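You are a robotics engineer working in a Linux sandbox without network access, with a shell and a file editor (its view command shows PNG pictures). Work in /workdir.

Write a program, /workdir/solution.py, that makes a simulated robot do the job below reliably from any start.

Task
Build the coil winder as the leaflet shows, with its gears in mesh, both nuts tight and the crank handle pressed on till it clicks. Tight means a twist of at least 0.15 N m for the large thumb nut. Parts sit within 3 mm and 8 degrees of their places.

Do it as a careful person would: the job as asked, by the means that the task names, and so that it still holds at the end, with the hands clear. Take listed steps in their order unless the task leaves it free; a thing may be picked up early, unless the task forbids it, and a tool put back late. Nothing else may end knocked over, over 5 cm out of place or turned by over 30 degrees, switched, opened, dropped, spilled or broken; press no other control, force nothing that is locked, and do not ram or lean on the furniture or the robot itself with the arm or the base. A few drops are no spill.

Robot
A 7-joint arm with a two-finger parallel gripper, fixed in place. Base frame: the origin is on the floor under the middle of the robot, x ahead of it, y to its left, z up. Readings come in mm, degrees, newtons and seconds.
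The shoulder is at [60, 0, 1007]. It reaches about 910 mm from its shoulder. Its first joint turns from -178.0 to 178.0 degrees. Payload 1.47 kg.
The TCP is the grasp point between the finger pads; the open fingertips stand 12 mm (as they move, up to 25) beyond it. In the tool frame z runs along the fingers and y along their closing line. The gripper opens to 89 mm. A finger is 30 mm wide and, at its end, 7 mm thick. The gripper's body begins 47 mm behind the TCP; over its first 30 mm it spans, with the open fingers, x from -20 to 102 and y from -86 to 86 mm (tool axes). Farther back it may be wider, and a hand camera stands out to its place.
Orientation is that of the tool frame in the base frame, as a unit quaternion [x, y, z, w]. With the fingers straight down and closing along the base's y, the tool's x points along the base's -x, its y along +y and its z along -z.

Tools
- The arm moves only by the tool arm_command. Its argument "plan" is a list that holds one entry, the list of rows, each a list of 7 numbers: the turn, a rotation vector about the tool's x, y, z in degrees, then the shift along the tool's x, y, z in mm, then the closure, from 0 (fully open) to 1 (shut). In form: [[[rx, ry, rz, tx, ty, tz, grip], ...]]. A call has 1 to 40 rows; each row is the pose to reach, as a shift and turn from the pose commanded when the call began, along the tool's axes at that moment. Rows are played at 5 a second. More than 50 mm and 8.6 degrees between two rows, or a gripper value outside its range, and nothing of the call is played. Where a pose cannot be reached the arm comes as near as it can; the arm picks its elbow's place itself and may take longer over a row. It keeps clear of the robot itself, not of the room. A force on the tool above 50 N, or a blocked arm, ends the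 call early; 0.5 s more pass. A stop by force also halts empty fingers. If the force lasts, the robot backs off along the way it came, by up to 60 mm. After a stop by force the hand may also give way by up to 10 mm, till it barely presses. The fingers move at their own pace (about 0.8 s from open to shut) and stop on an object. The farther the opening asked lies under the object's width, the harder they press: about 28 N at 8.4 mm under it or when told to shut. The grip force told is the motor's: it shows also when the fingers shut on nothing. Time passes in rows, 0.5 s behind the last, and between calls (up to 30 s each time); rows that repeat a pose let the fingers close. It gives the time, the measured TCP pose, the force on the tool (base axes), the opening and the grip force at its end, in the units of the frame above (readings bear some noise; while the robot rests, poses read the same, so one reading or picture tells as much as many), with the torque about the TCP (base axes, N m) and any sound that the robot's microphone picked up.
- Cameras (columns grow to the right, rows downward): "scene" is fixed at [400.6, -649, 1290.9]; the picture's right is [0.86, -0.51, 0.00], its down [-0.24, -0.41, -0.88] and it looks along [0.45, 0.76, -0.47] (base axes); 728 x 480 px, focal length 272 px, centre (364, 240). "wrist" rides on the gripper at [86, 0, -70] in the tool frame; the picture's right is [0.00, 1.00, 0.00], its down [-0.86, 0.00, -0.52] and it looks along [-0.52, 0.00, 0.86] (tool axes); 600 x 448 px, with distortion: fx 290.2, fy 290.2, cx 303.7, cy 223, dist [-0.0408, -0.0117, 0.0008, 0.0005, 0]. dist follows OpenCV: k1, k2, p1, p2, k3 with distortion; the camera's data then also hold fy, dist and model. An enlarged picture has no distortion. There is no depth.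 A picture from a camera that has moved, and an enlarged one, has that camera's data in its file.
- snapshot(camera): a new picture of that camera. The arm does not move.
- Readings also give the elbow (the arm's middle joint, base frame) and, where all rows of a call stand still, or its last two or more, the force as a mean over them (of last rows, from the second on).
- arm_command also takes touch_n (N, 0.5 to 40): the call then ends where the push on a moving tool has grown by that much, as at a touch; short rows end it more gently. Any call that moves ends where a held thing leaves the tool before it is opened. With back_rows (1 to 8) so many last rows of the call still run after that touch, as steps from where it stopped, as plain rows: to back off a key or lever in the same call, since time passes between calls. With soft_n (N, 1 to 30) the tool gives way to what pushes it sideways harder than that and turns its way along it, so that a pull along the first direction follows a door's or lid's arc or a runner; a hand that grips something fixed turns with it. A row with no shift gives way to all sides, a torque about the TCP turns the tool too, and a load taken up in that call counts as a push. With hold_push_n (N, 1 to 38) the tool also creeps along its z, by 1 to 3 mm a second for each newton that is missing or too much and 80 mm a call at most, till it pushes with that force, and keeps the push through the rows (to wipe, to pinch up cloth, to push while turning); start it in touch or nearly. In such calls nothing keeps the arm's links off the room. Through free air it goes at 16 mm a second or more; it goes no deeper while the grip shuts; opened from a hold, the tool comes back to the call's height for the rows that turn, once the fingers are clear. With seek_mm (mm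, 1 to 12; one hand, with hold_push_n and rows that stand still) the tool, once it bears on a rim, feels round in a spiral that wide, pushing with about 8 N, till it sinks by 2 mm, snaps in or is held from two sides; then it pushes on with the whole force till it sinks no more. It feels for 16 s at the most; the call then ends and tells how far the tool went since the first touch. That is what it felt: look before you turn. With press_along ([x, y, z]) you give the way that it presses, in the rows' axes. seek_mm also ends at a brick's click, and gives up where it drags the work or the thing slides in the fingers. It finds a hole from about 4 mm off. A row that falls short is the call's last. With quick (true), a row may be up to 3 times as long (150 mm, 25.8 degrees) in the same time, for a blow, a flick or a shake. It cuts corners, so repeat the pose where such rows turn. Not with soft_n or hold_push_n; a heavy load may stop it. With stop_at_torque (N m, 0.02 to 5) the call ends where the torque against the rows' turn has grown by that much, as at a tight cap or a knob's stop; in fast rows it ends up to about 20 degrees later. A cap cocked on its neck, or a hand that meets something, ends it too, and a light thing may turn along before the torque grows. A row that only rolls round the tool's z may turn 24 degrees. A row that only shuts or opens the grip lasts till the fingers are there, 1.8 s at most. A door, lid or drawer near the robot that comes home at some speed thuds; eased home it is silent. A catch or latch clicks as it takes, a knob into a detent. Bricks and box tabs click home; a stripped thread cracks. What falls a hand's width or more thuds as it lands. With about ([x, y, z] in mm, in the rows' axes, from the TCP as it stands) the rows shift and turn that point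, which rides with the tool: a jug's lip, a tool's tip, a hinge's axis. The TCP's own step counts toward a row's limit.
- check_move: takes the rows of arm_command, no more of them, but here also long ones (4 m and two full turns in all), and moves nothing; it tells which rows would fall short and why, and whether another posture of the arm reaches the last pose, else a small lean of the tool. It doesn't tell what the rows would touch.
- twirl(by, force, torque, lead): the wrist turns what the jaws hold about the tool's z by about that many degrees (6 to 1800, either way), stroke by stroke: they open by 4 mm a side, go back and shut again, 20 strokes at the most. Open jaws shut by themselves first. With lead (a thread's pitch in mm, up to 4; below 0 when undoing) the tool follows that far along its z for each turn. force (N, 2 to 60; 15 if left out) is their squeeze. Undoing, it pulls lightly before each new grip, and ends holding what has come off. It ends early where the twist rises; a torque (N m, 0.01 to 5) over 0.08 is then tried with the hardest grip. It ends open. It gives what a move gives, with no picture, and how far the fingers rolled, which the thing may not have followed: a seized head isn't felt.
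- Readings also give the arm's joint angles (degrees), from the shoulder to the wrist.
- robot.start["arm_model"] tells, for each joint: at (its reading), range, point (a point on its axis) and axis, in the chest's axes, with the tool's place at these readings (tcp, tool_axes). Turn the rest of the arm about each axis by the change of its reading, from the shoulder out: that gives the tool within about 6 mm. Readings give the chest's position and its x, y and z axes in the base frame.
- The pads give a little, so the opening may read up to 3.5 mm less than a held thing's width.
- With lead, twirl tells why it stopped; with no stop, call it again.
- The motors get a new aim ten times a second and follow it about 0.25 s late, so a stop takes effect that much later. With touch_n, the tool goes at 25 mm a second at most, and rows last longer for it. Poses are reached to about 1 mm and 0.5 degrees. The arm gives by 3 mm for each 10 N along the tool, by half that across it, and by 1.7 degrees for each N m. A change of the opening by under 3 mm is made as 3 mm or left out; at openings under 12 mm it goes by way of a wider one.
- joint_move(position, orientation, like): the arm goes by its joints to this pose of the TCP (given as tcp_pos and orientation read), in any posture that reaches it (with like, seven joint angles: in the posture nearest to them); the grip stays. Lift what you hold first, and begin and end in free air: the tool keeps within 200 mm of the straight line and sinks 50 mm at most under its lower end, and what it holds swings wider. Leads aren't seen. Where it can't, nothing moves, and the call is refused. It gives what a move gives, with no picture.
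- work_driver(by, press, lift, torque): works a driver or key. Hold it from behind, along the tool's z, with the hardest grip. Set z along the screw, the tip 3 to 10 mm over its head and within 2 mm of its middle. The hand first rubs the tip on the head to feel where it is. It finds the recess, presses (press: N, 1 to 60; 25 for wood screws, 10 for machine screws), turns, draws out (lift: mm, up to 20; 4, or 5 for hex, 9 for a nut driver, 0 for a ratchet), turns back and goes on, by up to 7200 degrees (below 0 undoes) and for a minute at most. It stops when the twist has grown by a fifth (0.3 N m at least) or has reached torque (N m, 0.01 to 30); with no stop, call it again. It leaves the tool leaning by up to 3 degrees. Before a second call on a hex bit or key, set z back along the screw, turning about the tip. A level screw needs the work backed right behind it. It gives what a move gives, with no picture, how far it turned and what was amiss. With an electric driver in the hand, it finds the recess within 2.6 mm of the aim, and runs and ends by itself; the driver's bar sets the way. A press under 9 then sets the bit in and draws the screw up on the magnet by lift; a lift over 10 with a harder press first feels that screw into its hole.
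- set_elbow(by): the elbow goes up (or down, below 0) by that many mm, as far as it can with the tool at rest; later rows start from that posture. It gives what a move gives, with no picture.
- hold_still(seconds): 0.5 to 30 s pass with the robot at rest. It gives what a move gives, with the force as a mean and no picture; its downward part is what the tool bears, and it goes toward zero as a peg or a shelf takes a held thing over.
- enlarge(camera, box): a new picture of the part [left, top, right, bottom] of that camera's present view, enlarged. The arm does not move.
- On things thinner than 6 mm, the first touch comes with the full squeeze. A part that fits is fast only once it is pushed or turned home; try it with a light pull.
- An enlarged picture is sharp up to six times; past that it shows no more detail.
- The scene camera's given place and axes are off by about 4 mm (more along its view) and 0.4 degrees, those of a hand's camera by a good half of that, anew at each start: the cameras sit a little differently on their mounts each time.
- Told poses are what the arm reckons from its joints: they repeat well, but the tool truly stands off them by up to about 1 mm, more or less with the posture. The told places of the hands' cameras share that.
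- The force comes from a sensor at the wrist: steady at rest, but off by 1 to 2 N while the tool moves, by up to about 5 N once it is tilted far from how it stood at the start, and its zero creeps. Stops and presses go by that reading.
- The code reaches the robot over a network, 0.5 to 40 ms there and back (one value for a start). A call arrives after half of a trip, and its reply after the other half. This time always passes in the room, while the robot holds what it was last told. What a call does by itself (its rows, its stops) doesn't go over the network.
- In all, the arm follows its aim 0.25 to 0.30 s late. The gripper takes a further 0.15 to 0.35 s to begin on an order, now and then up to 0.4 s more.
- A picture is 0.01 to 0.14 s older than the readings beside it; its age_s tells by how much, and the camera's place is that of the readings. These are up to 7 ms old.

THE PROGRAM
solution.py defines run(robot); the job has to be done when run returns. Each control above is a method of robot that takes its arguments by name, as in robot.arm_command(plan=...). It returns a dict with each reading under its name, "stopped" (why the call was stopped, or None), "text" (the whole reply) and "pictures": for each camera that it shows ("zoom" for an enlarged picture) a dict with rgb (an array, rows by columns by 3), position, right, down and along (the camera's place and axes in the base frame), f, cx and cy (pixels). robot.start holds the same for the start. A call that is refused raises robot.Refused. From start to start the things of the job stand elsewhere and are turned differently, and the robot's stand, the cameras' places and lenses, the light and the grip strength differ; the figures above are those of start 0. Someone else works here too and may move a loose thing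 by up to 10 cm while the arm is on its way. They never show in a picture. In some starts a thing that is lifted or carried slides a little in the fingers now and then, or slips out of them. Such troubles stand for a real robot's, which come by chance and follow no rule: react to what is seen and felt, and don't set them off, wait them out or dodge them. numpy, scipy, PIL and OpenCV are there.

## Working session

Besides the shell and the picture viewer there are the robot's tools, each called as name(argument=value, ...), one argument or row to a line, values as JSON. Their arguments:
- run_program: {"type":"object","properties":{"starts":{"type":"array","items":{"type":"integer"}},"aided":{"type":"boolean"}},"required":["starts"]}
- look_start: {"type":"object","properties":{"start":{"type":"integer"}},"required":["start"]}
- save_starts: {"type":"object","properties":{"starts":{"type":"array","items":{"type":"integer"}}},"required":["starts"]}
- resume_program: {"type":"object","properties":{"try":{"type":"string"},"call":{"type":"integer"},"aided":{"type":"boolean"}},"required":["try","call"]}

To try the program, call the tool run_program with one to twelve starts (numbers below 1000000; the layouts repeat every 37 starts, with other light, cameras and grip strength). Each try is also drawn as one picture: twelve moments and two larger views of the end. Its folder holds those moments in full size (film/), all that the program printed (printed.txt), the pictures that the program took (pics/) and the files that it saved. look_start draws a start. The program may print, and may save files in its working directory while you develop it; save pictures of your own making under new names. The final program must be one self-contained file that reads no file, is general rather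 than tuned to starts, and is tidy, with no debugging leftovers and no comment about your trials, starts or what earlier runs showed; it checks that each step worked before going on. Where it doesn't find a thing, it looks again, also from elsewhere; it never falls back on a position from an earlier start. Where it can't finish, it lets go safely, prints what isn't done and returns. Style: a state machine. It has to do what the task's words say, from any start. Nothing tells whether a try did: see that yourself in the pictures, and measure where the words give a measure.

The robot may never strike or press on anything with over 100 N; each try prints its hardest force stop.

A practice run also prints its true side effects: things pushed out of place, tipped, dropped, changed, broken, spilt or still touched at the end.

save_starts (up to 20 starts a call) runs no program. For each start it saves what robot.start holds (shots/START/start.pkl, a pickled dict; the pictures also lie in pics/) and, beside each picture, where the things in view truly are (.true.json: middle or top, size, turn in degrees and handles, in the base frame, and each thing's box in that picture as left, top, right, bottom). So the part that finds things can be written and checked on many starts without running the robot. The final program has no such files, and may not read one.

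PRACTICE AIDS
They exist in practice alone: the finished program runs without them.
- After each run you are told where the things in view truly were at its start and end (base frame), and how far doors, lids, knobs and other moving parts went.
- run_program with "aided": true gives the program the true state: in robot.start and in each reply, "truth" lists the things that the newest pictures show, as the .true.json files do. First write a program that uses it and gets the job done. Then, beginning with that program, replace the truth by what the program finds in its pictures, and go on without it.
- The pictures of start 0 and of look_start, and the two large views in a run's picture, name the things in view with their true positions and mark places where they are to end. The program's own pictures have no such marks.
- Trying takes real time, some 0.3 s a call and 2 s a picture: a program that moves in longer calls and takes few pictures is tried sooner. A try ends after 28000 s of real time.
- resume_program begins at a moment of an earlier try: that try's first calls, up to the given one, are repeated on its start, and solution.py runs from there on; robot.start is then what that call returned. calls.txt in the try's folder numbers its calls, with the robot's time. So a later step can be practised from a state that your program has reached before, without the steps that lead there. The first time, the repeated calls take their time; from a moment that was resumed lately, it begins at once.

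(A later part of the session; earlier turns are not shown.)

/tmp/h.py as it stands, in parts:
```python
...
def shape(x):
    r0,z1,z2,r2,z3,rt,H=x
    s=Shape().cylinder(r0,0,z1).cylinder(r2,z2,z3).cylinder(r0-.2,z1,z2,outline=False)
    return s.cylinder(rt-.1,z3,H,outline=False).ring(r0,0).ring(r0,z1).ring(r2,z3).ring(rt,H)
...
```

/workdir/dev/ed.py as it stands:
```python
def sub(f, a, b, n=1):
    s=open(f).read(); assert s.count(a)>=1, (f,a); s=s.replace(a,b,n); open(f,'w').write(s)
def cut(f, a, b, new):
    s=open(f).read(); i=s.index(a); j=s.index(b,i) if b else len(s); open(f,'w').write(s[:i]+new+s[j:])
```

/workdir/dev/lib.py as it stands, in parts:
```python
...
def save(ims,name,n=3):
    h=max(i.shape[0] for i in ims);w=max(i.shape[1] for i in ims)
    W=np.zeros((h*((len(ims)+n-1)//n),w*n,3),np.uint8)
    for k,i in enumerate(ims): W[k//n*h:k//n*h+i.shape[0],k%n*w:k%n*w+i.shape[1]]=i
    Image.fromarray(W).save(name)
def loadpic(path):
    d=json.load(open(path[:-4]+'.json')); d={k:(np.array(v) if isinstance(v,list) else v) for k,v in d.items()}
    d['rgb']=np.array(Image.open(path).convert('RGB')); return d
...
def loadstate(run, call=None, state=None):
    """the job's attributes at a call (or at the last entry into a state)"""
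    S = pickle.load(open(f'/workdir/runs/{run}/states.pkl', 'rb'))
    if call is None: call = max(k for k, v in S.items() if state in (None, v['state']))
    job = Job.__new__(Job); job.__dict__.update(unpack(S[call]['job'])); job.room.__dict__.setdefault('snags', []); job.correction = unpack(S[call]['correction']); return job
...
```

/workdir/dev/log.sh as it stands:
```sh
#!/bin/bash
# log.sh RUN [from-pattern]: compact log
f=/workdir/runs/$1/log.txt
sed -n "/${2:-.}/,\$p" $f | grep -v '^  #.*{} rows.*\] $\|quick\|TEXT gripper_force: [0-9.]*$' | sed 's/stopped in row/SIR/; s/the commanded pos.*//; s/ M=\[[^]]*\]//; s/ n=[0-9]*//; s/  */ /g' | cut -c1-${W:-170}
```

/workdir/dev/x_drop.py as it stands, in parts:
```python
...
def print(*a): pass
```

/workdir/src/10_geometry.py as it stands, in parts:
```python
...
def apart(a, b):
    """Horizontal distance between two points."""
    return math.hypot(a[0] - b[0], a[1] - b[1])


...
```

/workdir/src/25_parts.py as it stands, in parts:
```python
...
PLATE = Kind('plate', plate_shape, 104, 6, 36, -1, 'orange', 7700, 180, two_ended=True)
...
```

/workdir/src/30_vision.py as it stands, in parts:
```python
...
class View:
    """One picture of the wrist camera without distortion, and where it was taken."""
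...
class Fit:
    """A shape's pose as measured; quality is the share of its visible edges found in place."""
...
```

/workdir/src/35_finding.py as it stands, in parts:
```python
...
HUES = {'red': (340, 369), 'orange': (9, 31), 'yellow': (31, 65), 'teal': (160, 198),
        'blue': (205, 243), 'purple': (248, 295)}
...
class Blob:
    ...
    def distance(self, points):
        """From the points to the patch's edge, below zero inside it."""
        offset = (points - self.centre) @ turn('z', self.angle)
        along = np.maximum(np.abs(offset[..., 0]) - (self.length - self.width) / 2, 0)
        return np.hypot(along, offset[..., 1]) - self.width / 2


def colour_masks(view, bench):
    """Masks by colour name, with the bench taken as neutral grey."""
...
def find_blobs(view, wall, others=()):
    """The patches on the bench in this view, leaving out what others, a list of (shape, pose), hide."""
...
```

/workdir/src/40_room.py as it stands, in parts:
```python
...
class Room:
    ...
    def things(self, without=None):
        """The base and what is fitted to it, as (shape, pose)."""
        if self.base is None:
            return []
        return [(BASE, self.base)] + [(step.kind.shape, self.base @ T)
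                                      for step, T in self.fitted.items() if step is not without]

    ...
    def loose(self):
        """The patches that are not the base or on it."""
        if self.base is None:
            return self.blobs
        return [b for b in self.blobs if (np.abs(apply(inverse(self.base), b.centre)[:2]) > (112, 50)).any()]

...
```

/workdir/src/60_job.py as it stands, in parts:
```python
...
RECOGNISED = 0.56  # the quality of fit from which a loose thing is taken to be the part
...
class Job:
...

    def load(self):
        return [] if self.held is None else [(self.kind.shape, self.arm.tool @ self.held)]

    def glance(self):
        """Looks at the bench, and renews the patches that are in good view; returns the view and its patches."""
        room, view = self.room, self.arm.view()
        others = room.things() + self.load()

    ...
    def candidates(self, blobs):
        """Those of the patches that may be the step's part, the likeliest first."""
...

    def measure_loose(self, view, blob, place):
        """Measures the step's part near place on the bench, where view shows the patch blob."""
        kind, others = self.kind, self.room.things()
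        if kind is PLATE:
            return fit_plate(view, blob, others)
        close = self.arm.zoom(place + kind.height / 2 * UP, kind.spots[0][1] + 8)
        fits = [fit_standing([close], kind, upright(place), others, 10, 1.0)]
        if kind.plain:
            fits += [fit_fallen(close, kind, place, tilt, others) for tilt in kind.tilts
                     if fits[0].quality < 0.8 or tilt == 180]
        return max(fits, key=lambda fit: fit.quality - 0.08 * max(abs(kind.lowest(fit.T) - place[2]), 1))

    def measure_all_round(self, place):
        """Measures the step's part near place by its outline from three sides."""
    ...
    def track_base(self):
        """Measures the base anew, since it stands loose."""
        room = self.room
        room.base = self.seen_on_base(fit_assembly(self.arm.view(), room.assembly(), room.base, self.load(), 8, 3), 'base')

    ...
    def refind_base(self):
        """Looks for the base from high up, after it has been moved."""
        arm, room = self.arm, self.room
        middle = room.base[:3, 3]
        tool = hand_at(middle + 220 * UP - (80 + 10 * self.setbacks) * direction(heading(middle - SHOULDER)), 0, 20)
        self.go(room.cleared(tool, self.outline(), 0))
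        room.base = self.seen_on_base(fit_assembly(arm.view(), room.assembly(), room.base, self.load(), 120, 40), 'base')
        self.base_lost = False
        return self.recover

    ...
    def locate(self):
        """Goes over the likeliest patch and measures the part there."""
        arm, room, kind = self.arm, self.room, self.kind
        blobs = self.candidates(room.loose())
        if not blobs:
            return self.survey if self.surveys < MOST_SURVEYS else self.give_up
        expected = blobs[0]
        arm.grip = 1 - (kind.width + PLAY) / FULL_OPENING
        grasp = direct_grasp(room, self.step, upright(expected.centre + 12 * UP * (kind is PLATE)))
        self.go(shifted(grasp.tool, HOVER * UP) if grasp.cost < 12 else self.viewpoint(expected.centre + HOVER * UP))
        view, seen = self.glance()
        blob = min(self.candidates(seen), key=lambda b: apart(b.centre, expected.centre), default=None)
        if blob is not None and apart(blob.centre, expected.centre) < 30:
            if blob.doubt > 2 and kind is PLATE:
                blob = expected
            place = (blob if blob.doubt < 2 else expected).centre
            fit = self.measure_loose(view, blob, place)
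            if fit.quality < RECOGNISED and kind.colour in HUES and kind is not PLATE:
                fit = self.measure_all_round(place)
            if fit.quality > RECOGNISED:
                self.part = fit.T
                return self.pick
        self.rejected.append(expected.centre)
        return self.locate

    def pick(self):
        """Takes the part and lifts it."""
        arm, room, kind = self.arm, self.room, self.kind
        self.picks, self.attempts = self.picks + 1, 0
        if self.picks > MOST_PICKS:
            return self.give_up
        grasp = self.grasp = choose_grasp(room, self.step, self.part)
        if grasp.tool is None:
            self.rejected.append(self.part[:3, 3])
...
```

run_program(
  starts=[3,4,6,9,13,14,19,44,45,47,52,53],
  aided=true,
)

```text
start 3: the program ran to its end; ended at 1066 s after 701 calls; force stops 0; side effects: none; picture: runs/028_start3/film.png
truly, at the start (base frame, mm): winder base middle [689.0, 324.0, 755.0], turned -79.0 degrees; orange crank gear middle [562.0, 124.0, 752.0], turned -146.0 degrees; teal double gear middle [676.0, 527.0, 741.0], turned -73.0 degrees; purple riser middle [543.0, 461.0, 736.0], turned 35.0 degrees; yellow spindle gear middle [569.0, 307.0, 746.0], turned 150.0 degrees; walnut top plate middle [710.0, 89.0, 745.0], turned -85.0 degrees; white pillar middle [482.0, 301.0, 743.0], turned 54.0 degrees; white pillar middle [596.0, 377.0, 743.0], turned 85.0 degrees; red hand wheel middle [476.0, 375.0, 743.0], turned 0.0 degrees; blue bobbin middle [493.0, 217.0, 746.0], turned -9.0 degrees; large thumb nut middle [544.0, -44.0, 737.0], turned -127.0 degrees; large thumb nut middle [677.0, -69.0, 737.0], turned 32.0 degrees; black crank handle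 middle [590.0, 200.0, 739.0], turned -145.0 degrees
truly, at the end (base frame, mm): winder base middle [688.0, 325.0, 755.0], turned -79.0 degrees; orange crank gear middle [681.0, 362.0, 766.0], turned -81.0 degrees; teal double gear middle [688.0, 325.0, 754.0], turned -49.0 degrees; walnut top plate middle [688.0, 325.0, 771.0], turned 101.0 degrees; white pillar middle [705.0, 238.0, 755.0], turned 66.0 degrees; white pillar middle [672.0, 411.0, 755.0], turned 116.0 degrees; red hand wheel middle [681.0, 362.0, 789.0], turned 99.0 degrees; blue bobbin middle [696.0, 287.0, 792.0], turned 37.0 degrees; large thumb nut middle [705.0, 238.0, 780.0], turned 17.0 degrees; large thumb nut middle [671.0, 411.0, 780.0], turned 128.0 degrees; black crank handle middle [678.0, 382.0, 802.0], turned -32.0 degrees; plate rest middle [710.0, 89.0, 736.0], turned -85.0 degrees
setback: the arm stopped on its way: stopped in row 13: the held thing left the tool; the 
setback: the wheel is not seen at its place
the coil winder is built

start 4: the program ran to its end; ended at 916 s after 570 calls; force stops 0; side effects: none; picture: runs/028_start4/film.png
truly, at the start (base frame, mm): winder base middle [471.0, 269.0, 755.0], turned 141.0 degrees; orange crank gear middle [359.0, 578.0, 752.0], turned -33.0 degrees; teal double gear middle [448.0, 440.0, 741.0], turned -159.0 degrees; purple riser middle [551.0, 460.0, 736.0], turned 40.0 degrees; yellow spindle gear middle [488.0, 565.0, 746.0], turned 47.0 degrees; walnut top plate middle [569.0, -50.0, 745.0], turned -81.0 degrees; white pillar middle [570.0, 538.0, 743.0], turned -88.0 degrees; white pillar middle [590.0, 460.0, 743.0], turned 68.0 degrees; red hand wheel middle [480.0, -56.0, 743.0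], turned 86.0 degrees; blue bobbin middle [354.0, -37.0, 746.0], turned 87.0 degrees; large thumb nut middle [321.0, 134.0, 737.0], turned 94.0 degrees; large thumb nut middle [298.0, 236.0, 737.0], turned -25.0 degrees; black crank handle middle [330.0, 78.0, 739.0], turned 102.0 degrees; winder leaflet middle [719.0, 440.0, 863.0], turned -90.0 degrees
truly, at the end (base frame, mm): winder base middle [470.0, 268.0, 755.0], turned 141.0 degrees; orange crank gear middle [500.0, 244.0, 766.0], turned -38.0 degrees; teal double gear middle [470.0, 268.0, 754.0], turned 111.0 degrees; yellow spindle gear middle [441.0, 293.0, 772.0], turned -5.0 degrees; walnut top plate middle [471.0, 269.0, 771.0], turned -39.0 degrees; white pillar middle [539.0, 213.0, 755.0], turned 19.0 degrees; red hand wheel middle [500.0, 245.0, 789.0], turned -38.0 degrees; blue bobbin middle [440.0, 293.0, 792.0], turned 55.0 degrees; large thumb nut middle [402.0, 324.0, 780.0], turned -113.0 degrees; large thumb nut middle [539.0, 213.0, 780.0], turned 86.0 degrees; black crank handle middle [515.0, 232.0, 802.0], turned 87.0 degrees; turntable leaflet middle [721.0, 15.0, 863.0], turned 90.0 degrees; winder leaflet middle [719.0, 440.0, 863.0], turned -90.0 degrees; plate rest middle [569.0, -50.0, 736.0], turned -81.0 degrees
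the coil winder is built

start 6: the program ran to its end; ended at 845 s after 491 calls; force stops 0; side effects: none; picture: runs/028_start6/film.png
truly, at the start (base frame, mm): winder base middle [275.0, 387.0, 755.0], turned -48.0 degrees; orange crank gear middle [358.0, 451.0, 752.0], turned -91.0 degrees; teal double gear middle [64.0, 538.0, 741.0], turned -126.0 degrees; purple riser middle [209.0, 578.0, 736.0], turned -107.0 degrees; yellow spindle gear middle [114.0, 677.0, 746.0], turned 103.0 degrees; walnut top plate middle [558.0, 312.0, 745.0], turned -47.0 degrees; white pillar middle [266.0, 550.0, 743.0], turned 18.0 degrees; white pillar middle [174.0, 652.0, 743.0], turned 93.0 degrees; red hand wheel middle [547.0, 38.0, 743.0], turned -54.0 degrees; blue bobbin middle [437.0, 421.0, 746.0], turned 46.0 degrees; large thumb nut middle [451.0, 260.0, 737.0], turned 95.0 degrees; large thumb nut middle [456.0, 67.0, 737.0], turned 85.0 degrees; black crank handle middle [560.0, 207.0, 739.0], turned -106.0 degrees
truly, at the end (base frame, mm): winder base middle [274.0, 385.0, 755.0], turned -47.0 degrees; orange crank gear middle [249.0, 413.0, 766.0], turned -110.0 degrees; teal double gear middle [274.0, 385.0, 754.0], turned -96.0 degrees; walnut top plate middle [275.0, 386.0, 771.0], turned 133.0 degrees; red hand wheel middle [249.0, 413.0, 789.0], turned 129.0 degrees; blue bobbin middle [300.0, 357.0, 792.0], turned -59.0 degrees; large thumb nut middle [215.0, 450.0, 780.0], turned -91.0 degrees; large thumb nut middle [334.0, 320.0, 780.0], turned -103.0 degrees; black crank handle middle [236.0, 429.0, 802.0], turned -98.0 degrees; winder leaflet middle [374.0, 713.0, 863.0], turned -45.0 degrees
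setback: the arm stopped on its way: stopped in row 8: the held thing left the tool; the c
the coil winder is built

start 9: the program ran to its end; ended at 1175 s after 781 calls; force stops 0; side effects: none; picture: runs/028_start9/film.png
truly, at the start (base frame, mm): winder base middle [506.0, 324.0, 755.0], turned -49.0 degrees; orange crank gear middle [306.0, 233.0, 752.0], turned -76.0 degrees; teal double gear middle [300.0, 424.0, 741.0], turned 134.0 degrees; purple riser middle [379.0, 281.0, 736.0], turned -36.0 degrees; yellow spindle gear middle [218.0, 464.0, 746.0], turned -176.0 degrees; walnut top plate middle [724.0, 161.0, 745.0], turned -52.0 degrees; white pillar middle [270.0, 506.0, 743.0], turned -113.0 degrees; white pillar middle [172.0, 368.0, 743.0], turned -37.0 degrees; red hand wheel middle [572.0, 133.0, 743.0], turned -85.0 degrees; blue bobbin middle [649.0, 70.0, 746.0], turned -102.0 degrees; large thumb nut middle [455.0, 44.0, 737.0], turned 22.0 degrees; large thumb nut middle [384.0, 201.0, 737.0], turned 102.0 degrees; black crank handle middle [745.0, -2.0, 739.0], turned 22.0 degrees; plate rest middle [724.0, 161.0, 736.0], turned -52.0 degrees
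truly, at the end (base frame, mm): winder base middle [505.0, 324.0, 755.0], turned -48.0 degrees; orange crank gear middle [480.0, 353.0, 766.0], turned -110.0 degrees; teal double gear middle [505.0, 324.0, 754.0], turned 22.0 degrees; yellow spindle gear middle [531.0, 296.0, 772.0], turned 72.0 degrees; walnut top plate middle [506.0, 324.0, 771.0], turned -49.0 degrees; red hand wheel middle [480.0, 352.0, 789.0], turned 129.0 degrees; blue bobbin middle [531.0, 296.0, 792.0], turned -168.0 degrees; large thumb nut middle [564.0, 258.0, 780.0], turned -28.0 degrees; large thumb nut middle [447.0, 390.0, 780.0], turned -102.0 degrees; black crank handle middle [467.0, 368.0, 802.0], turned -176.0 degrees; winder leaflet middle [515.0, 572.0, 863.0], turned -45.0 degrees
setback: the riser is no longer there
the coil winder is built

start 13: the program ran to its end; ended at 568 s after 339 calls; force stops 0; side effects: none; picture: runs/028_start13/film.png
truly, at the start (base frame, mm): winder base middle [628.0, 270.0, 755.0], turned 100.0 degrees; orange crank gear middle [468.0, 242.0, 752.0], turned 10.0 degrees; teal double gear middle [537.0, 459.0, 741.0], turned -85.0 degrees; purple riser middle [681.0, 447.0, 736.0], turned -63.0 degrees; yellow spindle gear middle [443.0, 499.0, 746.0], turned -173.0 degrees; walnut top plate middle [664.0, -43.0, 745.0], turned -94.0 degrees; white pillar middle [515.0, 316.0, 743.0], turned 31.0 degrees; white pillar middle [504.0, 178.0, 743.0], turned 15.0 degrees; red hand wheel middle [513.0, 94.0, 743.0], turned -33.0 degrees; blue bobbin middle [483.0, 12.0, 746.0], turned 166.0 degrees; large thumb nut middle [549.0, -2.0, 737.0], turned 85.0 degrees; large thumb nut middle [560.0, -154.0, 737.0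], turned -101.0 degrees; black crank handle middle [435.0, -132.0, 739.0], turned 167.0 degrees
truly, at the end (base frame, mm): winder base middle [628.0, 270.0, 755.0], turned 100.0 degrees; orange crank gear middle [635.0, 232.0, 766.0], turned 40.0 degrees; teal double gear middle [628.0, 270.0, 754.0], turned -40.0 degrees; walnut top plate middle [629.0, 270.0, 771.0], turned 100.0 degrees; white pillar middle [644.0, 183.0, 755.0], turned 61.0 degrees; red hand wheel middle [513.0, 94.0, 743.0], turned -33.0 degrees; blue bobbin middle [483.0, 12.0, 746.0], turned 166.0 degrees; large thumb nut middle [549.0, -2.0, 737.0], turned 85.0 degrees; large thumb nut middle [560.0, -154.0, 737.0], turned -101.0 degrees; black crank handle middle [435.0, -132.0, 739.0], turned 167.0 degrees; plate rest middle [664.0, -43.0, 736.0], turned -94.0 degrees
setback: the arm stopped on its way: stopped in row 10: the held thing left the tool; the 
setback: the riser is not seen at its place
setback: the pillar is no longer there
setback: the base is not seen where it was
setback: the base is not seen where it was
setback: the base is not seen where it was
setback: the base is not seen where it was
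setback: the base is not seen where it was
setback: the base is not seen where it was
setback: the base is not seen where it was
setback: the base is not seen where it was
setback: the base is not seen where it was
setback: the base is not seen where it was
not done: the top plate; the nut at the orange end; the nut at the yellow end; the wheel on the orange gear; the bobbin on the yellow gear; the handle on the wheel

start 14: the program ran to its end; ended at 933 s after 689 calls; force stops 0; side effects: none; picture: runs/028_start14/film.png
truly, at the start (base frame, mm): winder base middle [695.0, 281.0, 755.0], turned -96.0 degrees; orange crank gear middle [597.0, 454.0, 752.0], turned -127.0 degrees; teal double gear middle [548.0, 630.0, 741.0], turned 36.0 degrees; purple riser middle [527.0, 354.0, 736.0], turned 39.0 degrees; yellow spindle gear middle [653.0, 596.0, 746.0], turned -4.0 degrees; walnut top plate middle [717.0, 45.0, 745.0], turned -94.0 degrees; white pillar middle [510.0, 160.0, 743.0], turned 159.0 degrees; white pillar middle [474.0, 425.0, 743.0], turned 101.0 degrees; red hand wheel middle [568.0, -17.0, 743.0], turned -32.0 degrees; blue bobbin middle [566.0, 122.0, 746.0], turned -162.0 degrees; large thumb nut middle [481.0, 281.0, 737.0], turned 123.0 degrees; large thumb nut middle [694.0, 456.0, 737.0], turned -72.0 degrees; black crank handle middle [453.0, 123.0, 739.0], turned -180.0 degrees
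truly, at the end (base frame, mm): winder base middle [695.0, 281.0, 755.0], turned -96.0 degrees; orange crank gear middle [699.0, 319.0, 766.0], turned -98.0 degrees; teal double gear middle [695.0, 281.0, 754.0], turned 54.0 degrees; walnut top plate middle [695.0, 281.0, 771.0], turned -96.0 degrees; red hand wheel middle [699.0, 319.0, 789.0], turned 82.0 degrees; blue bobbin middle [691.0, 243.0, 792.0], turned -120.0 degrees; large thumb nut middle [685.0, 194.0, 780.0], turned -170.0 degrees; large thumb nut middle [705.0, 369.0, 780.0], turned -4.0 degrees; black crank handle middle [702.0, 339.0, 802.0], turned -114.0 degrees; plate rest middle [717.0, 45.0, 736.0], turned -94.0 degrees
the coil winder is built

start 19: the program ran to its end; ended at 922 s after 581 calls; force stops 0; side effects: none; picture: runs/028_start19/film.png
truly, at the start (base frame, mm): winder base middle [627.0, 260.0, 755.0], turned -83.0 degrees; orange crank gear middle [539.0, 553.0, 752.0], turned 90.0 degrees; teal double gear middle [551.0, 451.0, 741.0], turned 26.0 degrees; purple riser middle [593.0, 521.0, 736.0], turned 50.0 degrees; yellow spindle gear middle [436.0, 333.0, 746.0], turned -120.0 degrees; walnut top plate middle [657.0, 3.0, 745.0], turned -88.0 degrees; white pillar middle [528.0, 200.0, 743.0], turned 130.0 degrees; white pillar middle [429.0, 593.0, 743.0], turned -129.0 degrees; red hand wheel middle [489.0, 135.0, 743.0], turned 96.0 degrees; blue bobbin middle [426.0, 36.0, 746.0], turned 76.0 degrees; large thumb nut middle [584.0, -51.0, 737.0], turned -79.0 degrees; large thumb nut middle [523.0, 299.0, 737.0], turned -4.0 degrees; black crank handle middle [478.0, 216.0, 739.0], turned -101.0 degrees; nylon standoff middle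 [470.0, -305.0, 736.0], turned -90.0 degrees; red fuse middle [589.0, -270.0, 747.0], turned -90.0 degrees; nylon standoff middle [470.0, -350.0, 736.0], turned -90.0 degrees
truly, at the end (base frame, mm): winder base middle [626.0, 260.0, 755.0], turned -83.0 degrees; orange crank gear middle [621.0, 298.0, 766.0], turned 37.0 degrees; teal double gear middle [626.0, 260.0, 754.0], turned 77.0 degrees; yellow spindle gear middle [631.0, 222.0, 772.0], turned -99.0 degrees; walnut top plate middle [627.0, 260.0, 771.0], turned 97.0 degrees; red hand wheel middle [621.0, 298.0, 789.0], turned 97.0 degrees; blue bobbin middle [631.0, 222.0, 792.0], turned 141.0 degrees; large thumb nut middle [637.0, 173.0, 780.0], turned 61.0 degrees; large thumb nut middle [615.0, 347.0, 780.0], turned 109.0 degrees; black crank handle middle [619.0, 318.0, 802.0], turned 91.0 degrees; plate rest middle [657.0, 3.0, 736.0], turned -88.0 degrees
the coil winder is built

start 44: the program ran to its end; ended at 850 s after 493 calls; force stops 0; side effects: none; picture: runs/028_start44/film.png
truly, at the start (base frame, mm): winder base middle [507.0, 275.0, 755.0], turned -97.0 degrees; orange crank gear middle [371.0, 387.0, 752.0], turned -103.0 degrees; teal double gear middle [462.0, 560.0, 741.0], turned -106.0 degrees; purple riser middle [520.0, 655.0, 736.0], turned 76.0 degrees; yellow spindle gear middle [474.0, 481.0, 746.0], turned 160.0 degrees; walnut top plate middle [526.0, 31.0, 745.0], turned -85.0 degrees; white pillar middle [537.0, 538.0, 743.0], turned 44.0 degrees; white pillar middle [565.0, 468.0, 743.0], turned -37.0 degrees; red hand wheel middle [343.0, 273.0, 743.0], turned 12.0 degrees; blue bobbin middle [482.0, -116.0, 746.0], turned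 20.0 degrees; large thumb nut middle [455.0, 73.0, 737.0], turned 142.0 degrees; large thumb nut middle [367.0, 165.0, 737.0], turned -63.0 degrees; black crank handle middle [408.0, 269.0, 739.0], turned 71.0 degrees
truly, at the end (base frame, mm): winder base middle [507.0, 275.0, 755.0], turned -97.0 degrees; orange crank gear middle [512.0, 313.0, 766.0], turned -98.0 degrees; teal double gear middle [507.0, 275.0, 754.0], turned -96.0 degrees; yellow spindle gear middle [503.0, 237.0, 772.0], turned 175.0 degrees; walnut top plate middle [508.0, 275.0, 771.0], turned 83.0 degrees; red hand wheel middle [512.0, 313.0, 789.0], turned 81.0 degrees; blue bobbin middle [503.0, 237.0, 792.0], turned 115.0 degrees; large thumb nut middle [518.0, 362.0, 780.0], turned -51.0 degrees; large thumb nut middle [497.0, 188.0, 780.0], turned 73.0 degrees; black crank handle middle [515.0, 333.0, 802.0], turned 79.0 degrees; plate rest middle [526.0, 31.0, 736.0], turned -85.0 degrees; winder leaflet middle [719.0, 490.0, 863.0], turned -90.0 degrees; turntable leaflet middle [721.0, 65.0, 863.0], turned 90.0 degrees
setback: the nut is no longer there
the coil winder is built

start 45: the program ran to its end; ended at 890 s after 545 calls; force stops 0; side effects: none; picture: runs/028_start45/film.png
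truly, at the start (base frame, mm): winder base middle [564.0, 415.0, 755.0], turned 81.0 degrees; orange crank gear middle [508.0, 668.0, 752.0], turned -97.0 degrees; teal double gear middle [603.0, 605.0, 741.0], turned -173.0 degrees; purple riser middle [374.0, 353.0, 736.0], turned -51.0 degrees; yellow spindle gear middle [388.0, 549.0, 746.0], turned 126.0 degrees; walnut top plate middle [617.0, 45.0, 745.0], turned -85.0 degrees; white pillar middle [535.0, 224.0, 743.0], turned -174.0 degrees; white pillar middle [423.0, 341.0, 743.0], turned -128.0 degrees; red hand wheel middle [407.0, 250.0, 743.0], turned 15.0 degrees; blue bobbin middle [449.0, 71.0, 746.0], turned -30.0 degrees; large thumb nut middle [513.0, 14.0, 737.0], turned -145.0 degrees; large thumb nut middle [470.0, 302.0, 737.0], turned -89.0 degrees; black crank handle middle [492.0, 213.0, 739.0], turned -128.0 degrees
truly, at the end (base frame, mm): winder base middle [564.0, 416.0, 755.0], turned 80.0 degrees; orange crank gear middle [558.0, 378.0, 766.0], turned -158.0 degrees; teal double gear middle [564.0, 416.0, 754.0], turned -150.0 degrees; walnut top plate middle [564.0, 416.0, 771.0], turned -100.0 degrees; white pillar middle [549.0, 329.0, 755.0], turned -124.0 degrees; red hand wheel middle [558.0, 378.0, 789.0], turned -97.0 degrees; blue bobbin middle [571.0, 454.0, 792.0], turned 39.0 degrees; large thumb nut middle [549.0, 329.0, 780.0], turned 42.0 degrees; black crank handle middle [555.0, 359.0, 802.0], turned 132.0 degrees; plate rest middle [617.0, 45.0, 736.0], turned -85.0 degrees; turntable leaflet middle [771.0, 115.0, 863.0], turned 90.0 degrees
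setback: the handle is no longer there
the coil winder is built

start 47: the program ran to its end; ended at 948 s after 542 calls; force stops 0; side effects: none; picture: runs/028_start47/film.png
truly, at the start (base frame, mm): winder base middle [431.0, 348.0, 755.0], turned -36.0 degrees; orange crank gear middle [208.0, 394.0, 752.0], turned 29.0 degrees; teal double gear middle [235.0, 589.0, 741.0], turned 120.0 degrees; purple riser middle [471.0, 433.0, 736.0], turned 95.0 degrees; yellow spindle gear middle [92.0, 526.0, 746.0], turned -98.0 degrees; walnut top plate middle [670.0, 201.0, 745.0], turned -40.0 degrees; white pillar middle [167.0, 477.0, 743.0], turned 80.0 degrees; white pillar middle [257.0, 470.0, 743.0], turned -134.0 degrees; red hand wheel middle [455.0, 150.0, 743.0], turned 109.0 degrees; blue bobbin middle [623.0, 119.0, 746.0], turned -44.0 degrees; large thumb nut middle [329.0, 292.0, 737.0], turned 171.0 degrees; large thumb nut middle [528.0, 72.0, 737.0], turned -6.0 degrees; black crank handle middle [571.0, 211.0, 739.0], turned -86.0 degrees
truly, at the end (base frame, mm): winder base middle [431.0, 348.0, 755.0], turned -36.0 degrees; orange crank gear middle [400.0, 371.0, 766.0], turned 23.0 degrees; teal double gear middle [431.0, 348.0, 754.0], turned -17.0 degrees; yellow spindle gear middle [462.0, 326.0, 772.0], turned 160.0 degrees; walnut top plate middle [431.0, 348.0, 771.0], turned -36.0 degrees; red hand wheel middle [400.0, 371.0, 789.0], turned 142.0 degrees; blue bobbin middle [462.0, 326.0, 792.0], turned -80.0 degrees; large thumb nut middle [360.0, 400.0, 780.0], turned -50.0 degrees; large thumb nut middle [502.0, 296.0, 780.0], turned 144.0 degrees; black crank handle middle [384.0, 383.0,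 802.0], turned 160.0 degrees; winder leaflet middle [448.0, 661.0, 863.0], turned -46.0 degrees
setback: the arm stopped on its way: stopped in row 5: the held thing left the tool; the c
setback: the yellow gear is not seen at its place
setback: the pillar is no longer there
the coil winder is built

start 52: the program ran to its end; ended at 1058 s after 656 calls; force stops 0; side effects: none; picture: runs/028_start52/film.png
truly, at the start (base frame, mm): winder base middle [547.0, 370.0, 755.0], turned -130.0 degrees; orange crank gear middle [613.0, 548.0, 752.0], turned 112.0 degrees; teal double gear middle [603.0, 645.0, 741.0], turned -46.0 degrees; purple riser middle [375.0, 406.0, 736.0], turned 121.0 degrees; yellow spindle gear middle [384.0, 599.0, 746.0], turned -84.0 degrees; walnut top plate middle [582.0, 67.0, 745.0], turned -84.0 degrees; white pillar middle [459.0, 531.0, 743.0], turned -84.0 degrees; white pillar middle [491.0, 605.0, 743.0], turned -77.0 degrees; red hand wheel middle [392.0, -57.0, 743.0], turned -150.0 degrees; blue bobbin middle [446.0, 77.0, 746.0], turned -51.0 degrees; large thumb nut middle [396.0, 353.0, 737.0], turned -12.0 degrees; large thumb nut middle [445.0, 141.0, 737.0], turned -93.0 degrees; black crank handle middle [381.0, 28.0, 739.0], turned 7.0 degrees; red fuse middle [539.0, -170.0, 747.0], turned -90.0 degrees; nylon standoff middle [420.0, -205.0, 736.0], turned -90.0 degrees; blue fuse middle [539.0, -210.0, 747.0], turned -90.0 degrees
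truly, at the end (base frame, mm): winder base middle [547.0, 370.0, 755.0], turned -130.0 degrees; orange crank gear middle [572.0, 399.0, 766.0], turned 50.0 degrees; teal double gear middle [547.0, 370.0, 754.0], turned -9.0 degrees; yellow spindle gear middle [522.0, 341.0, 772.0], turned -121.0 degrees; walnut top plate middle [547.0, 370.0, 771.0], turned -130.0 degrees; red hand wheel middle [571.0, 399.0, 789.0], turned 50.0 degrees; blue bobbin middle [523.0, 340.0, 792.0], turned -1.0 degrees; large thumb nut middle [603.0, 437.0, 780.0], turned 96.0 degrees; large thumb nut middle [490.0, 303.0, 780.0], turned 88.0 degrees; black crank handle middle [584.0, 414.0, 802.0], turned -69.0 degrees; plate rest middle [583.0, 67.0, 736.0], turned -84.0 degrees
setback: the arm stopped on its way: stopped in row 5: the held thing left the tool; the c
setback: the yellow gear is not seen at its place
the coil winder is built

start 53: the program ran to its end; ended at 880 s after 490 calls; force stops 0; side effects: none; picture: runs/028_start53/film.png
truly, at the start (base frame, mm): winder base middle [612.0, 288.0, 755.0], turned -98.0 degrees; orange crank gear middle [448.0, 574.0, 752.0], turned 155.0 degrees; teal double gear middle [640.0, 572.0, 741.0], turned 88.0 degrees; purple riser middle [441.0, 218.0, 736.0], turned 149.0 degrees; yellow spindle gear middle [470.0, 472.0, 746.0], turned -43.0 degrees; walnut top plate middle [629.0, -50.0, 745.0], turned -91.0 degrees; white pillar middle [644.0, 124.0, 743.0], turned 27.0 degrees; white pillar middle [449.0, 423.0, 743.0], turned -32.0 degrees; red hand wheel middle [549.0, 67.0, 743.0], turned -112.0 degrees; blue bobbin middle [429.0, 10.0, 746.0], turned 136.0 degrees; large thumb nut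 middle [511.0, 284.0, 737.0], turned 159.0 degrees; large thumb nut middle [501.0, -29.0, 737.0], turned -178.0 degrees; black crank handle middle [532.0, -126.0, 739.0], turned -134.0 degrees
truly, at the end (base frame, mm): winder base middle [612.0, 288.0, 755.0], turned -99.0 degrees; orange crank gear middle [617.0, 326.0, 766.0], turned 141.0 degrees; teal double gear middle [612.0, 288.0, 754.0], turned 102.0 degrees; walnut top plate middle [611.0, 288.0, 771.0], turned 81.0 degrees; white pillar middle [599.0, 202.0, 755.0], turned -100.0 degrees; red hand wheel middle [617.0, 327.0, 789.0], turned 82.0 degrees; blue bobbin middle [606.0, 251.0, 792.0], turned -144.0 degrees; large thumb nut middle [599.0, 201.0, 780.0], turned -107.0 degrees; black crank handle middle [532.0, -126.0, 739.0], turned -134.0 degrees; nylon standoff middle [470.0, -305.0, 736.0], turned -90.0 degrees; red fuse middle [589.0, -270.0, 747.0], turned -90.0 degrees; blue fuse middle [589.0, -310.0, 747.0], turned -90.0 degrees; nylon standoff middle [470.0, -350.0, 736.0], turned -90.0 degrees; yellow relay middle [589.0, -350.0, 750.0], turned -90.0 degrees; stepper driver middle [641.0, -284.0, 749.0], turned -90.0 degrees; nylon standoff middle [470.0, -395.0, 736.0], turned -90.0 degrees
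not done: the handle on the wheel
```

```bash
cd /workdir && W=150 dev/log.sh 028_start13 "aim the top plate" | head -60; echo ------; W=150 dev/log.sh 028_start53 "locate the handle" | grep -v "fit_fallen q=0.[0-3]" | head -70
```

```text
== call 229 t=374.0 aim the top plate
 fit119 fit_held q=1.00 d=[-0.07 0.03 0.12 0. 0.06 0.02] at=[675.07 241.91 802.91] yaw=-80.1 tilt=0.1
 fit120 refined q=0.81 d=[ 0.32 0.24 -0. 0. -0. -0.06] at=[627.78 270.27 729.98] yaw=100.0 tilt=0.0
 fit121 refined q=0.81 d=[ 0.32 0.25 -0. 0. -0. -0.07] at=[627.78 270.27 729.98] yaw=100.0 tilt=0.0
 fit122 measure_pins q=0.99 d=[-0.03 0.01 -0.03 -0. 0. 0.09] at=[627.75 270.27 729.95] yaw=100.1 tilt=0.0
 fit123 fit_held q=0.95 d=[0. 0.04 0.09 0.04 0.06 0.01] at=[627.81 270.19 794.83] yaw=-79.7 tilt=0.1
== call 242 t=388.8 insert the top plate
 #243 {'touch_n': 4.5} rows=17 t=392.8 p=[628.1, 270.6, 790.6] F=[-1.7, -0.6, 3.7] w=36.0 q=[12, 44, 17, 86, -14, 53, -67] 
left -0.3079227241664739
== call 243 t=392.8 release the top plate
== call 245 t=396.2 check the top plate
 fit124 refined q=0.43 d=[-0.07 -0.38 0. 0. 0. -0.03] at=[627.68 269.89 729.95] yaw=100.1 tilt=0.0
 fit125 refined q=0.43 d=[-0.09 0.6 0. 0. 0. -0.05] at=[627.66 269.88 729.95] yaw=100.0 tilt=0.0
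SETBACK the base is not seen where it was
== call 246 t=396.2 recover the top plate
== call 248 t=398.4 refind_base the top plate
 fit126 refined q=0.44 d=[ 0.41 0.37 0. 0. -0. 0.2 ] at=[628.16 270.65 729.95] yaw=100.3 tilt=0.0
 fit127 refined q=0.51 d=[ 0.16 -0.52 -0. 0. -0. -0.17] at=[628.91 270.75 729.95] yaw=99.9 tilt=0.0
== call 250 t=403.0 recover the top plate
 #253 hold_still {'seconds': 2} rows= t=411.2 p=[546.4, 232.2, 950.4] F=[-0.5, 0.4, -1.8] w=45.6 q=[12, 2, 13, 125, -2, 34, 1] 
 TEXT [None] mean force: [-0.48, 0.45, -1.83] | gripper_force: 0.1
== call 254 t=411.2 inspect the top plate
== call 255 t=415.2 check the top plate
 fit128 refined q=0.40 d=[-0.59 -0.28 0. -0. -0. -0.18] at=[628.33 270.47 729.95] yaw=99.7 tilt=0.0
 fit129 refined q=0.38 d=[ 0.56 0.36 -0. -0. -0. 0.38] at=[627.48 270.11 729.95] yaw=100.3 tilt=0.0
SETBACK the base is not seen where it was
== call 256 t=415.2 recover the top plate
== call 258 t=417.4 refind_base the top plate
 fit130 refined q=0.51 d=[-0.18 -0.18 -0. 0. -0. 0.05] at=[628.73 270.57 729.95] yaw=100.0 tilt=0.0
 fit131 refined q=0.51 d=[-0.18 -0.19 -0. 0. -0. 0.07] at=[628.73 270.56 729.95] yaw=100.0 tilt=0.0
== call 260 t=421.2 recover the top plate
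 #263 hold_still {'seconds': 2} rows= t=429.5 p=[538.9, 227.7, 950.0] F=[-0.4, 0.5, -1.7] w=45.6 q=[12, 0, 14, 126, 0, 33, 0] 
 TEXT [None] mean force: [-0.36, 0.42, -1.73] | gripper_force: 0.0
== call 264 t=429.5 inspect the top plate
== call 265 t=433.4 check the top plate
 fit132 refined q=0.42 d=[-0.61 -0.41 0. 0. -0. -0.07] at=[628.12 270.16 729.95] yaw=99.9 tilt=0.0
 fit133 refined q=0.38 d=[ 0.88 -0.3 0. 0. 0. 0.06] at=[627.61 270.27 729.95] yaw=100.0 tilt=0.0
SETBACK the base is not seen where it was
== call 266 t=433.4 recover the top plate
== call 268 t=435.7 refind_base the top plate
 fit134 refined q=0.54 d=[-0.11 -0.01 0. 0. -0. -0.03] at=[628.62 270.56 729.95] yaw=99.9 tilt=0.0
 fit135 refined q=0.55 d=[-0.11 0.01 0. 0. -0. -0.03] at=[628.62 270.58 729.95] yaw=99.9 tilt=0.0
== call 270 t=439.5 recover the top plate
 #273 hold_still {'seconds': 2} rows= t=447.6 p=[529.8, 223.0, 949.9] F=[-0.3, 0.4, -1.9] w=45.6 q=[11, -2, 14, 129, 1, 33, -1] 
 TEXT [None] mean force: [-0.41, 0.5, -1.97] | gripper_force: 0.1
== call 274 t=447.6 inspect the top plate
== call 275 t=451.6 check the top plate
 fit136 refined q=0.43 d=[-0.62 -0.27 0. 0. -0. -0.07] at=[628. 270.29 729.95] yaw=99.9 tilt=0.0
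 fit137 refined q=0.41 d=[-0.02 0.75 0. -0. 0. -0.4 ] at=[627.6 270.31 729.95] yaw=100.0 tilt=0.0
SETBACK the base is not seen where it was
== call 276 t=451.6 recover the top plate
== call 278 t=453.9 refind_base the top plate
 fit138 refined q=0.55 d=[ 0.15 0.07 -0. 0. -0. -0.03] at=[628.77 270.64 729.95] yaw=99.9 tilt=0.0
 fit139 refined q=0.55 d=[ 0.15 0.08 -0. 0. -0. -0.04] at=[628.77 270.64 729.95] yaw=99.9 tilt=0.0
== call 280 t=457.6 recover the top plate
 #283 hold_still {'seconds': 2} rows= t=465.7 p=[520.6, 218.9, 950.2] F=[-0.3, 0.6, -1.8] w=45.6 q=[10, -4, 15, 131, 2, 32, -1] 
 TEXT [None] mean force: [-0.21, 0.58, -1.85] | gripper_force: 0.1
== call 284 t=465.7 inspect the top plate
== call 285 t=469.7 check the top plate
 fit140 refined q=0.41 d=[-0.52 -0.29 0. -0. 0. -0.11] at=[628.25 270.35 729.95] yaw=99.8 tilt=0.0
------
== call 412 t=710.0 locate the handle on the wheel
== call 414 t=716.0 locate the handle on the wheel
 fit177 fit_turned q=0.00 d=[ 0.06 0.31 0. -0. 0. -0. ] at=[685.47 204.69 730. ] yaw=-0.0 tilt=0.0
== call 417 t=718.4 locate the handle on the wheel
== call 419 t=725.9 locate the handle on the wheel
== call 422 t=738.5 locate the handle on the wheel
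== call 425 t=750.1 locate the handle on the wheel
== call 427 t=755.9 locate the handle on the wheel
== call 429 t=763.6 locate the handle on the wheel
== call 431 t=765.9 locate the handle on the wheel
== call 431 t=765.9 survey the handle on the wheel
 TEXT [None] gripper_force: 0.1
== call 447 t=796.9 locate the handle on the wheel
== call 447 t=796.9 survey the handle on the wheel
 TEXT [None] gripper_force: 0.0
== call 463 t=823.9 locate the handle on the wheel
== call 465 t=829.6 locate the handle on the wheel
== call 467 t=834.9 locate the handle on the wheel
== call 467 t=834.9 survey the handle on the wheel
 TEXT [None] gripper_force: 0.0
== call 483 t=863.2 locate the handle on the wheel
== call 485 t=868.1 locate the handle on the wheel
== call 487 t=873.5 locate the handle on the wheel
== call 487 t=873.5 give_up the handle on the wheel
== call 487 t=873.5 retire the handle on the wheel
```

```bash
cd /workdir && cat > /tmp/t.py <<'E'
exec(open('/workdir/dev/lib.py').read())
for call in (412,447,463):
    job=loadstate('028_start53',call)
    print(call,[(b.centre[:2].round().tolist(),round(b.area),round(b.length),round(b.width),round(b.doubt,1)) for b in job.room.loose() if b.colour=='black'])
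print(job.room.wall.normal,job.room.wall.distance)
for j in sorted(glob.glob('runs/028_start53/pics/*wrist.json'))[:8]: print(j,json.load(open(j))['position'])
E
python3 /tmp/t.py
```

```text
412 [([692.0, 180.0], 443, 37, 17, 0.3), ([525.0, 306.0], 477, 32, 23, 0.4), ([449.0, 237.0], 292, 23, 18, 0.4), ([534.0, -122.0], 550, 37, 18, 0.7), ([590.0, -386.0], 144, 24, 17, 0.8), ([591.0, -425.0], 151, 23, 18, 0.8), ([613.0, 612.0], 117, 14, 13, 2.3), ([669.0, -502.0], 209, 27, 11, 2.9), ([548.0, 218.0], 294, 51, 10, 3.2)]
447 [([533.0, -125.0], 405, 28, 17, 0.2), ([596.0, -383.0], 150, 24, 16, 0.8), ([596.0, -423.0], 163, 24, 17, 0.8), ([673.0, -497.0], 230, 28, 11, 2.9)]
463 [([534.0, -123.0], 429, 29, 18, 0.4), ([594.0, -301.0], 148, 26, 13, 0.9)]
[ 1.   -0.01  0.  ] 724.0
runs/028_start53/pics/000_wrist.json [207.2, 355.3, 1090.5]
runs/028_start53/pics/005_wrist.json [586.3, -92.2, 1136.0]
runs/028_start53/pics/007_wrist.json [495.9, 307.1, 1135.7]
runs/028_start53/pics/010_wrist.json [151.4, 526.5, 1135.4]
runs/028_start53/pics/012_wrist.json [83.7, 716.0, 1141.4]
runs/028_start53/pics/015_wrist.json [439.3, 607.0, 1141.2]
runs/028_start53/pics/017_wrist.json [708.8, 301.5, 1140.5]
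runs/028_start53/pics/020_wrist.json [764.0, -125.3, 1141.8]
```

```bash
cd /workdir && cat > /tmp/t.py <<'E'
exec(open('/workdir/dev/lib.py').read())
job=loadstate('028_start53',463)
js=sorted(glob.glob('runs/028_start53/pics/*wrist.json'))
for j in js[-14:]:
    p=json.load(open(j))['position']
    if apart(p,(533,-125))<130 and p[2]<1000:
        v=View(loadpic(j[:-5]+'.png'),job.correction,32)
        B=find_blobs(v,job.room.wall,job.room.things())
        print(j,p,[(b.colour,b.centre[:2].round().tolist(),round(b.area),round(b.length),round(b.width),round(b.doubt,1)) for b in B])
        m=colour_masks(v,np.ones(v.rgb.shape[:2],bool))['black']
        save([v.rgb,np.dstack([m*255]*3).astype(np.uint8)],'/tmp/a.png',2)
E
python3 /tmp/t.py; ls runs/028_start53/pics | wc -l
```

```text
runs/028_start53/pics/513_wrist.json [619.4, -123.5, 897.1] [('yellow', [386.0, -112.0], 190, 28, 8, np.float64(3.4)), ('yellow', [620.0, -51.0], 1592, 121, 32, np.float64(2.4)), ('white', [485.0, -287.0], 115, 13, 11, np.float64(1.3)), ('black', [543.0, -126.0], 1005, 43, 34, np.float64(0.5))]
runs/028_start53/pics/534_wrist.json [617.7, -126.2, 897.2] [('yellow', [385.0, -114.0], 202, 28, 9, np.float64(3.4)), ('yellow', [619.0, -51.0], 1419, 122, 31, np.float64(2.4)), ('white', [484.0, -288.0], 117, 13, 12, np.float64(1.3)), ('black', [542.0, -127.0], 998, 41, 34, np.float64(0.5))]
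336
```

View /tmp/a.png

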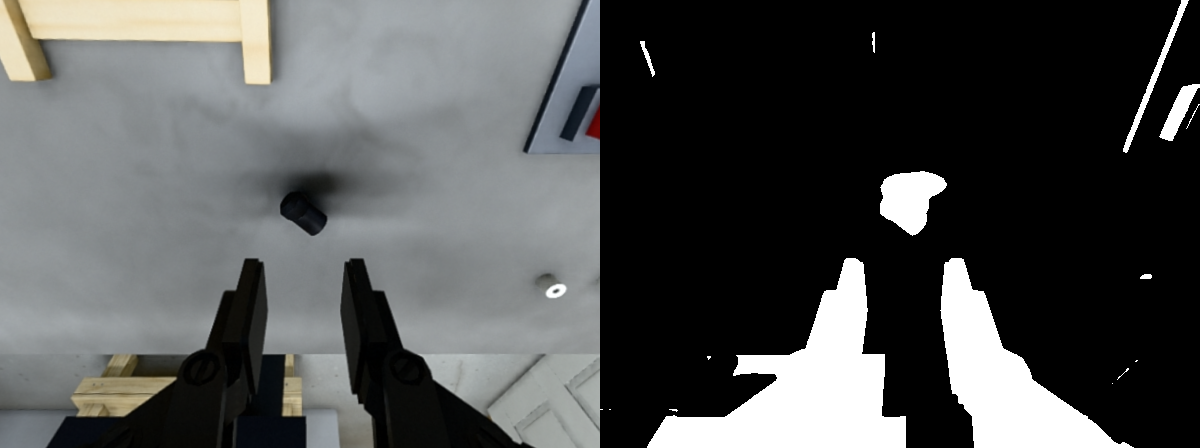

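```bash
cd /workdir && cat > /tmp/e.py <<'E'
exec(open('/workdir/dev/ed.py').read())
cut('src/60_job.py',"        view, seen = self.glance()\n        blob = min(","    def pick(self):",'''        view, seen = self.glance()
        near = [blob for blob in seen if blob.colour == kind.colour and blob.distance(expected.centre) < 20]
        fit = Fit(None)
        for blob in [b for b in self.candidates(near) if b.doubt < 2][:1] + [expected]:
            if fit.quality < RECOGNISED:
                fit = self.measure_loose(view, blob)
        if fit.quality < RECOGNISED and self.candidates(near) and kind.colour in HUES and kind is not PLATE:
            fit = self.measure_all_round(expected.centre)
        if fit.quality < RECOGNISED:
            self.rejected.append(expected.centre)
            return self.locate
        self.part = fit.T
        return self.pick

''')
sub('src/60_job.py','''    def measure_loose(self, view, blob, place):
        """Measures the step's part near place on the bench, where view shows the patch blob."""
        kind, others = self.kind, self.room.things()
''','''    def measure_loose(self, view, blob):
        """Measures the step's part on the bench, about where the patch blob is."""
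        kind, others, place = self.kind, self.room.things(), blob.centre
''')
sub('src/60_job.py','''    def load(self):
        return [] if self.held is None else [(self.kind.shape, self.arm.tool @ self.held)]
''','''    def load(self):
        return [] if self.held is None else [(self.kind.shape, self.arm.tool @ self.held)]

    def screens(self):
        """The step's part as it may hide the base: in the hand, or let go at its place."""
        return self.load() or ([(self.kind.shape, self.seat)] if self.looks > 0 else [])
''')
sub('src/60_job.py',"room.base, self.load(), 8, 3)","room.base, self.screens(), 8, 3)")
sub('src/60_job.py',"room.base, self.load(), 120, 40)","room.base, self.screens(), 120, 40)")
E
python3 /tmp/e.py; cat > dev/margins.py <<'E'
import sys,glob,re,collections
Q=collections.defaultdict(list)
for f in sorted(glob.glob(f'/workdir/runs/{sys.argv[1]}/log.txt')):
    run=f.split('/')[-2][4:]; state=step=None; groups=[]; last=None
    for l in open(f):
        m=re.match(r'== call (\d+) t=(\S+) (\w+) (.*)',l)
        if m: call,t,state,step=m.groups(); step=' '.join(step.split()[1:3]); last=None; continue
        m=re.match(r' fit(\d+) (\w+) q=(\S+)',l)
        if m:
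            who={'fit_turned':'fit','fit_fallen':'fit'}.get(m[2],m[2])
            if state=='locate': who='fit'
            if last=='fit_held' and who=='fit': who='fit_held'
            if who!=last: groups.append([state,who,step,0,call])
            groups[-1][3]=max(groups[-1][3],float(m[3])); last=who
    for s,w,st,q,call in groups: Q[s,w].append((q,st.split()[0],run+'#'+call))
for k,v in sorted(Q.items()):
    v.sort(); print(k,len(v),'med',v[len(v)//2][0],' '.join(f'{q}:{st}:{r}' for q,st,r in v[:int(sys.argv[2]) if len(sys.argv)>2 else 6]))
E
python3 dev/margins.py '028_*' 7 | sed 's/start//g'; grep -c "" /dev/null; for r in runs/028_*; do echo $r $(grep -c '^twists' $r/log.txt) $(grep '^twists' $r/log.txt | awk 'NF>5' | sed 's/.* \([0-9.]*\) *\]$/\1/' | tr '\n' ' ') "| left>1:" $(grep '^left' $r/log.txt | awk '$2>1.0{printf "%.1f ",$2}') "| over:" $(grep '^over' $r/log.txt | awk '$2>0.6||$2<-0.6{printf "%.1f ",$2}'); done
```

```text
('aim', 'fit') 56 med 0.96 0.82:bobbin:44#407 0.84:bobbin:14#622 0.85:wheel:47#416 0.86:wheel:4#477 0.87:bobbin:47#440 0.88:wheel:6#373 0.9:bobbin:53#399
('aim', 'fit_held') 276 med 0.83 0.68:nut:47#252 0.69:handle:6#468 0.69:handle:6#468 0.69:pillar:44#138 0.7:pillar:4#141 0.7:pillar:4#141 0.71:handle:4#544
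('aim', 'measure_pins') 106 med 0.94 0.58:pillar:47#201 0.59:pillar:44#138 0.59:pillar:53#160 0.61:pillar:6#131 0.63:pillar:14#133 0.64:pillar:44#164 0.65:pillar:45#157
('aim', 'refined') 138 med 0.84 0.59:pillar:3#154 0.67:nut:14#212 0.67:nut:6#205 0.69:nut:44#227 0.69:wheel:44#385 0.7:wheel:4#477 0.71:handle:4#544
('check', 'fit') 151 med 0.91 0.1:yellow:52#127 0.13:riser:13#65 0.2:yellow:47#125 0.21:wheel:3#577 0.71:nut:4#466 0.72:nut:14#587 0.72:nut:4#387
('check', 'refined') 161 med 0.74 0.4:top:13#255 0.4:top:13#295 0.41:top:13#285 0.41:top:13#315 0.42:top:13#265 0.43:top:13#245 0.43:top:13#275
('find_base', 'calibrate') 12 med 0.94 0.72:orange:53#16 0.89:orange:44#16 0.92:orange:14#16 0.92:orange:3#16 0.93:orange:52#16 0.94:orange:13#16 0.94:orange:45#16
('find_base', 'fit_base') 12 med 0.96 0.94:orange:13#16 0.94:orange:3#16 0.94:orange:45#16 0.95:orange:14#16 0.95:orange:4#16 0.95:orange:44#16 0.96:orange:19#16
('insert', 'fit_held') 30 med 0.86 0.72:pillar:14#165 0.74:riser:44#62 0.75:pillar:52#182 0.77:yellow:14#115 0.77:yellow:4#116 0.77:yellow:44#115 0.77:yellow:47#149
('locate', 'fit') 168 med 0.86 0:handle:53#414 0.14:yellow:47#99 0.15:yellow:9#107 0.18:yellow:52#101 0.66:handle:6#410 0.68:handle:6#425 0.68:nut:14#203
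('pick', 'fit_held') 159 med 0.82 0.56:handle:9#748 0.59:handle:3#633 0.61:handle:6#428 0.62:handle:9#713 0.63:handle:4#517 0.64:handle:44#422 0.65:handle:4#538
('pick', 'pick') 164 med 0.86 0.01:pillar:47#183 0.04:nut:44#209 0.05:riser:9#48 0.07:handle:45#469 0.16:pillar:13#176 0.55:handle:19#530 0.68:handle:9#731
('refind_base', 'refined') 9 med 0.55 0.51:top:13#248 0.51:top:13#258 0.54:top:13#298 0.54:top:13#308 0.55:top:13#268 0.55:top:13#278 0.55:top:13#288
('set_down', 'fit_held') 16 med 0.9 0.61:handle:3#641 0.62:handle:9#721 0.63:handle:44#429 0.66:handle:52#576 0.69:handle:47#464 0.77:handle:44#448 0.77:handle:45#486
0
runs/028_start13 0 | left>1: 30.5 30.8 30.4 30.4 | over: -1.1
runs/028_start14 24 0.03 0.03 0.04 0.05 0.05 0.04 0.04 0.05 0.29 | left>1: 30.5 30.5 19.1 36.8 37.3 5.1 5.2 | over: 0.9 0.9 1.8 0.7
runs/028_start19 32 0.26 0.31 | left>1: 30.6 30.4 37.0 4.7 4.8 | over: -0.9 -1.4 -1.1 1.5
runs/028_start3 44 0.28 | left>1: 5.2 4.9 | over: -0.8 -1.3 1.7
runs/028_start4 31 | left>1: 30.4 30.5 30.4 18.8 18.2 12.3 5.0 5.0 1.0 | over: -0.8 -1.1 -1.0 1.9
runs/028_start44 16 0.28 | left>1: 30.9 30.8 18.8 18.5 5.0 4.8 | over: -1.0 -1.1 -1.1 1.4
runs/028_start45 23 0.27 | left>1: 30.3 31.0 18.6 11.1 4.7 4.8 1.2 | over: -0.9 -0.9 -0.9 1.3
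runs/028_start47 16 0.24 0.33 | left>1: 30.8 30.9 30.9 19.9 18.8 5.0 5.1 1.0 | over: 11.2 -1.0 -1.0 1.4
runs/028_start52 29 0.05 0.24 | left>1: 31.1 31.0 19.0 6.2 1.3 5.1 4.7 10.4 10.3 | over: 0.7 -0.7 -0.7 -0.9 -1.0 1.7 0.6
runs/028_start53 16 0.24 | left>1: 30.2 18.7 13.5 4.9 5.0 | over: -1.1 -0.7 -1.2
runs/028_start6 16 0.26 | left>1: 31.1 31.0 5.4 4.9 | over: 0.6 -0.9 1.6
runs/028_start9 55 | left>1: 30.6 30.6 18.4 4.8 4.9 1.1 | over: -1.2 -1.0 1.7
```

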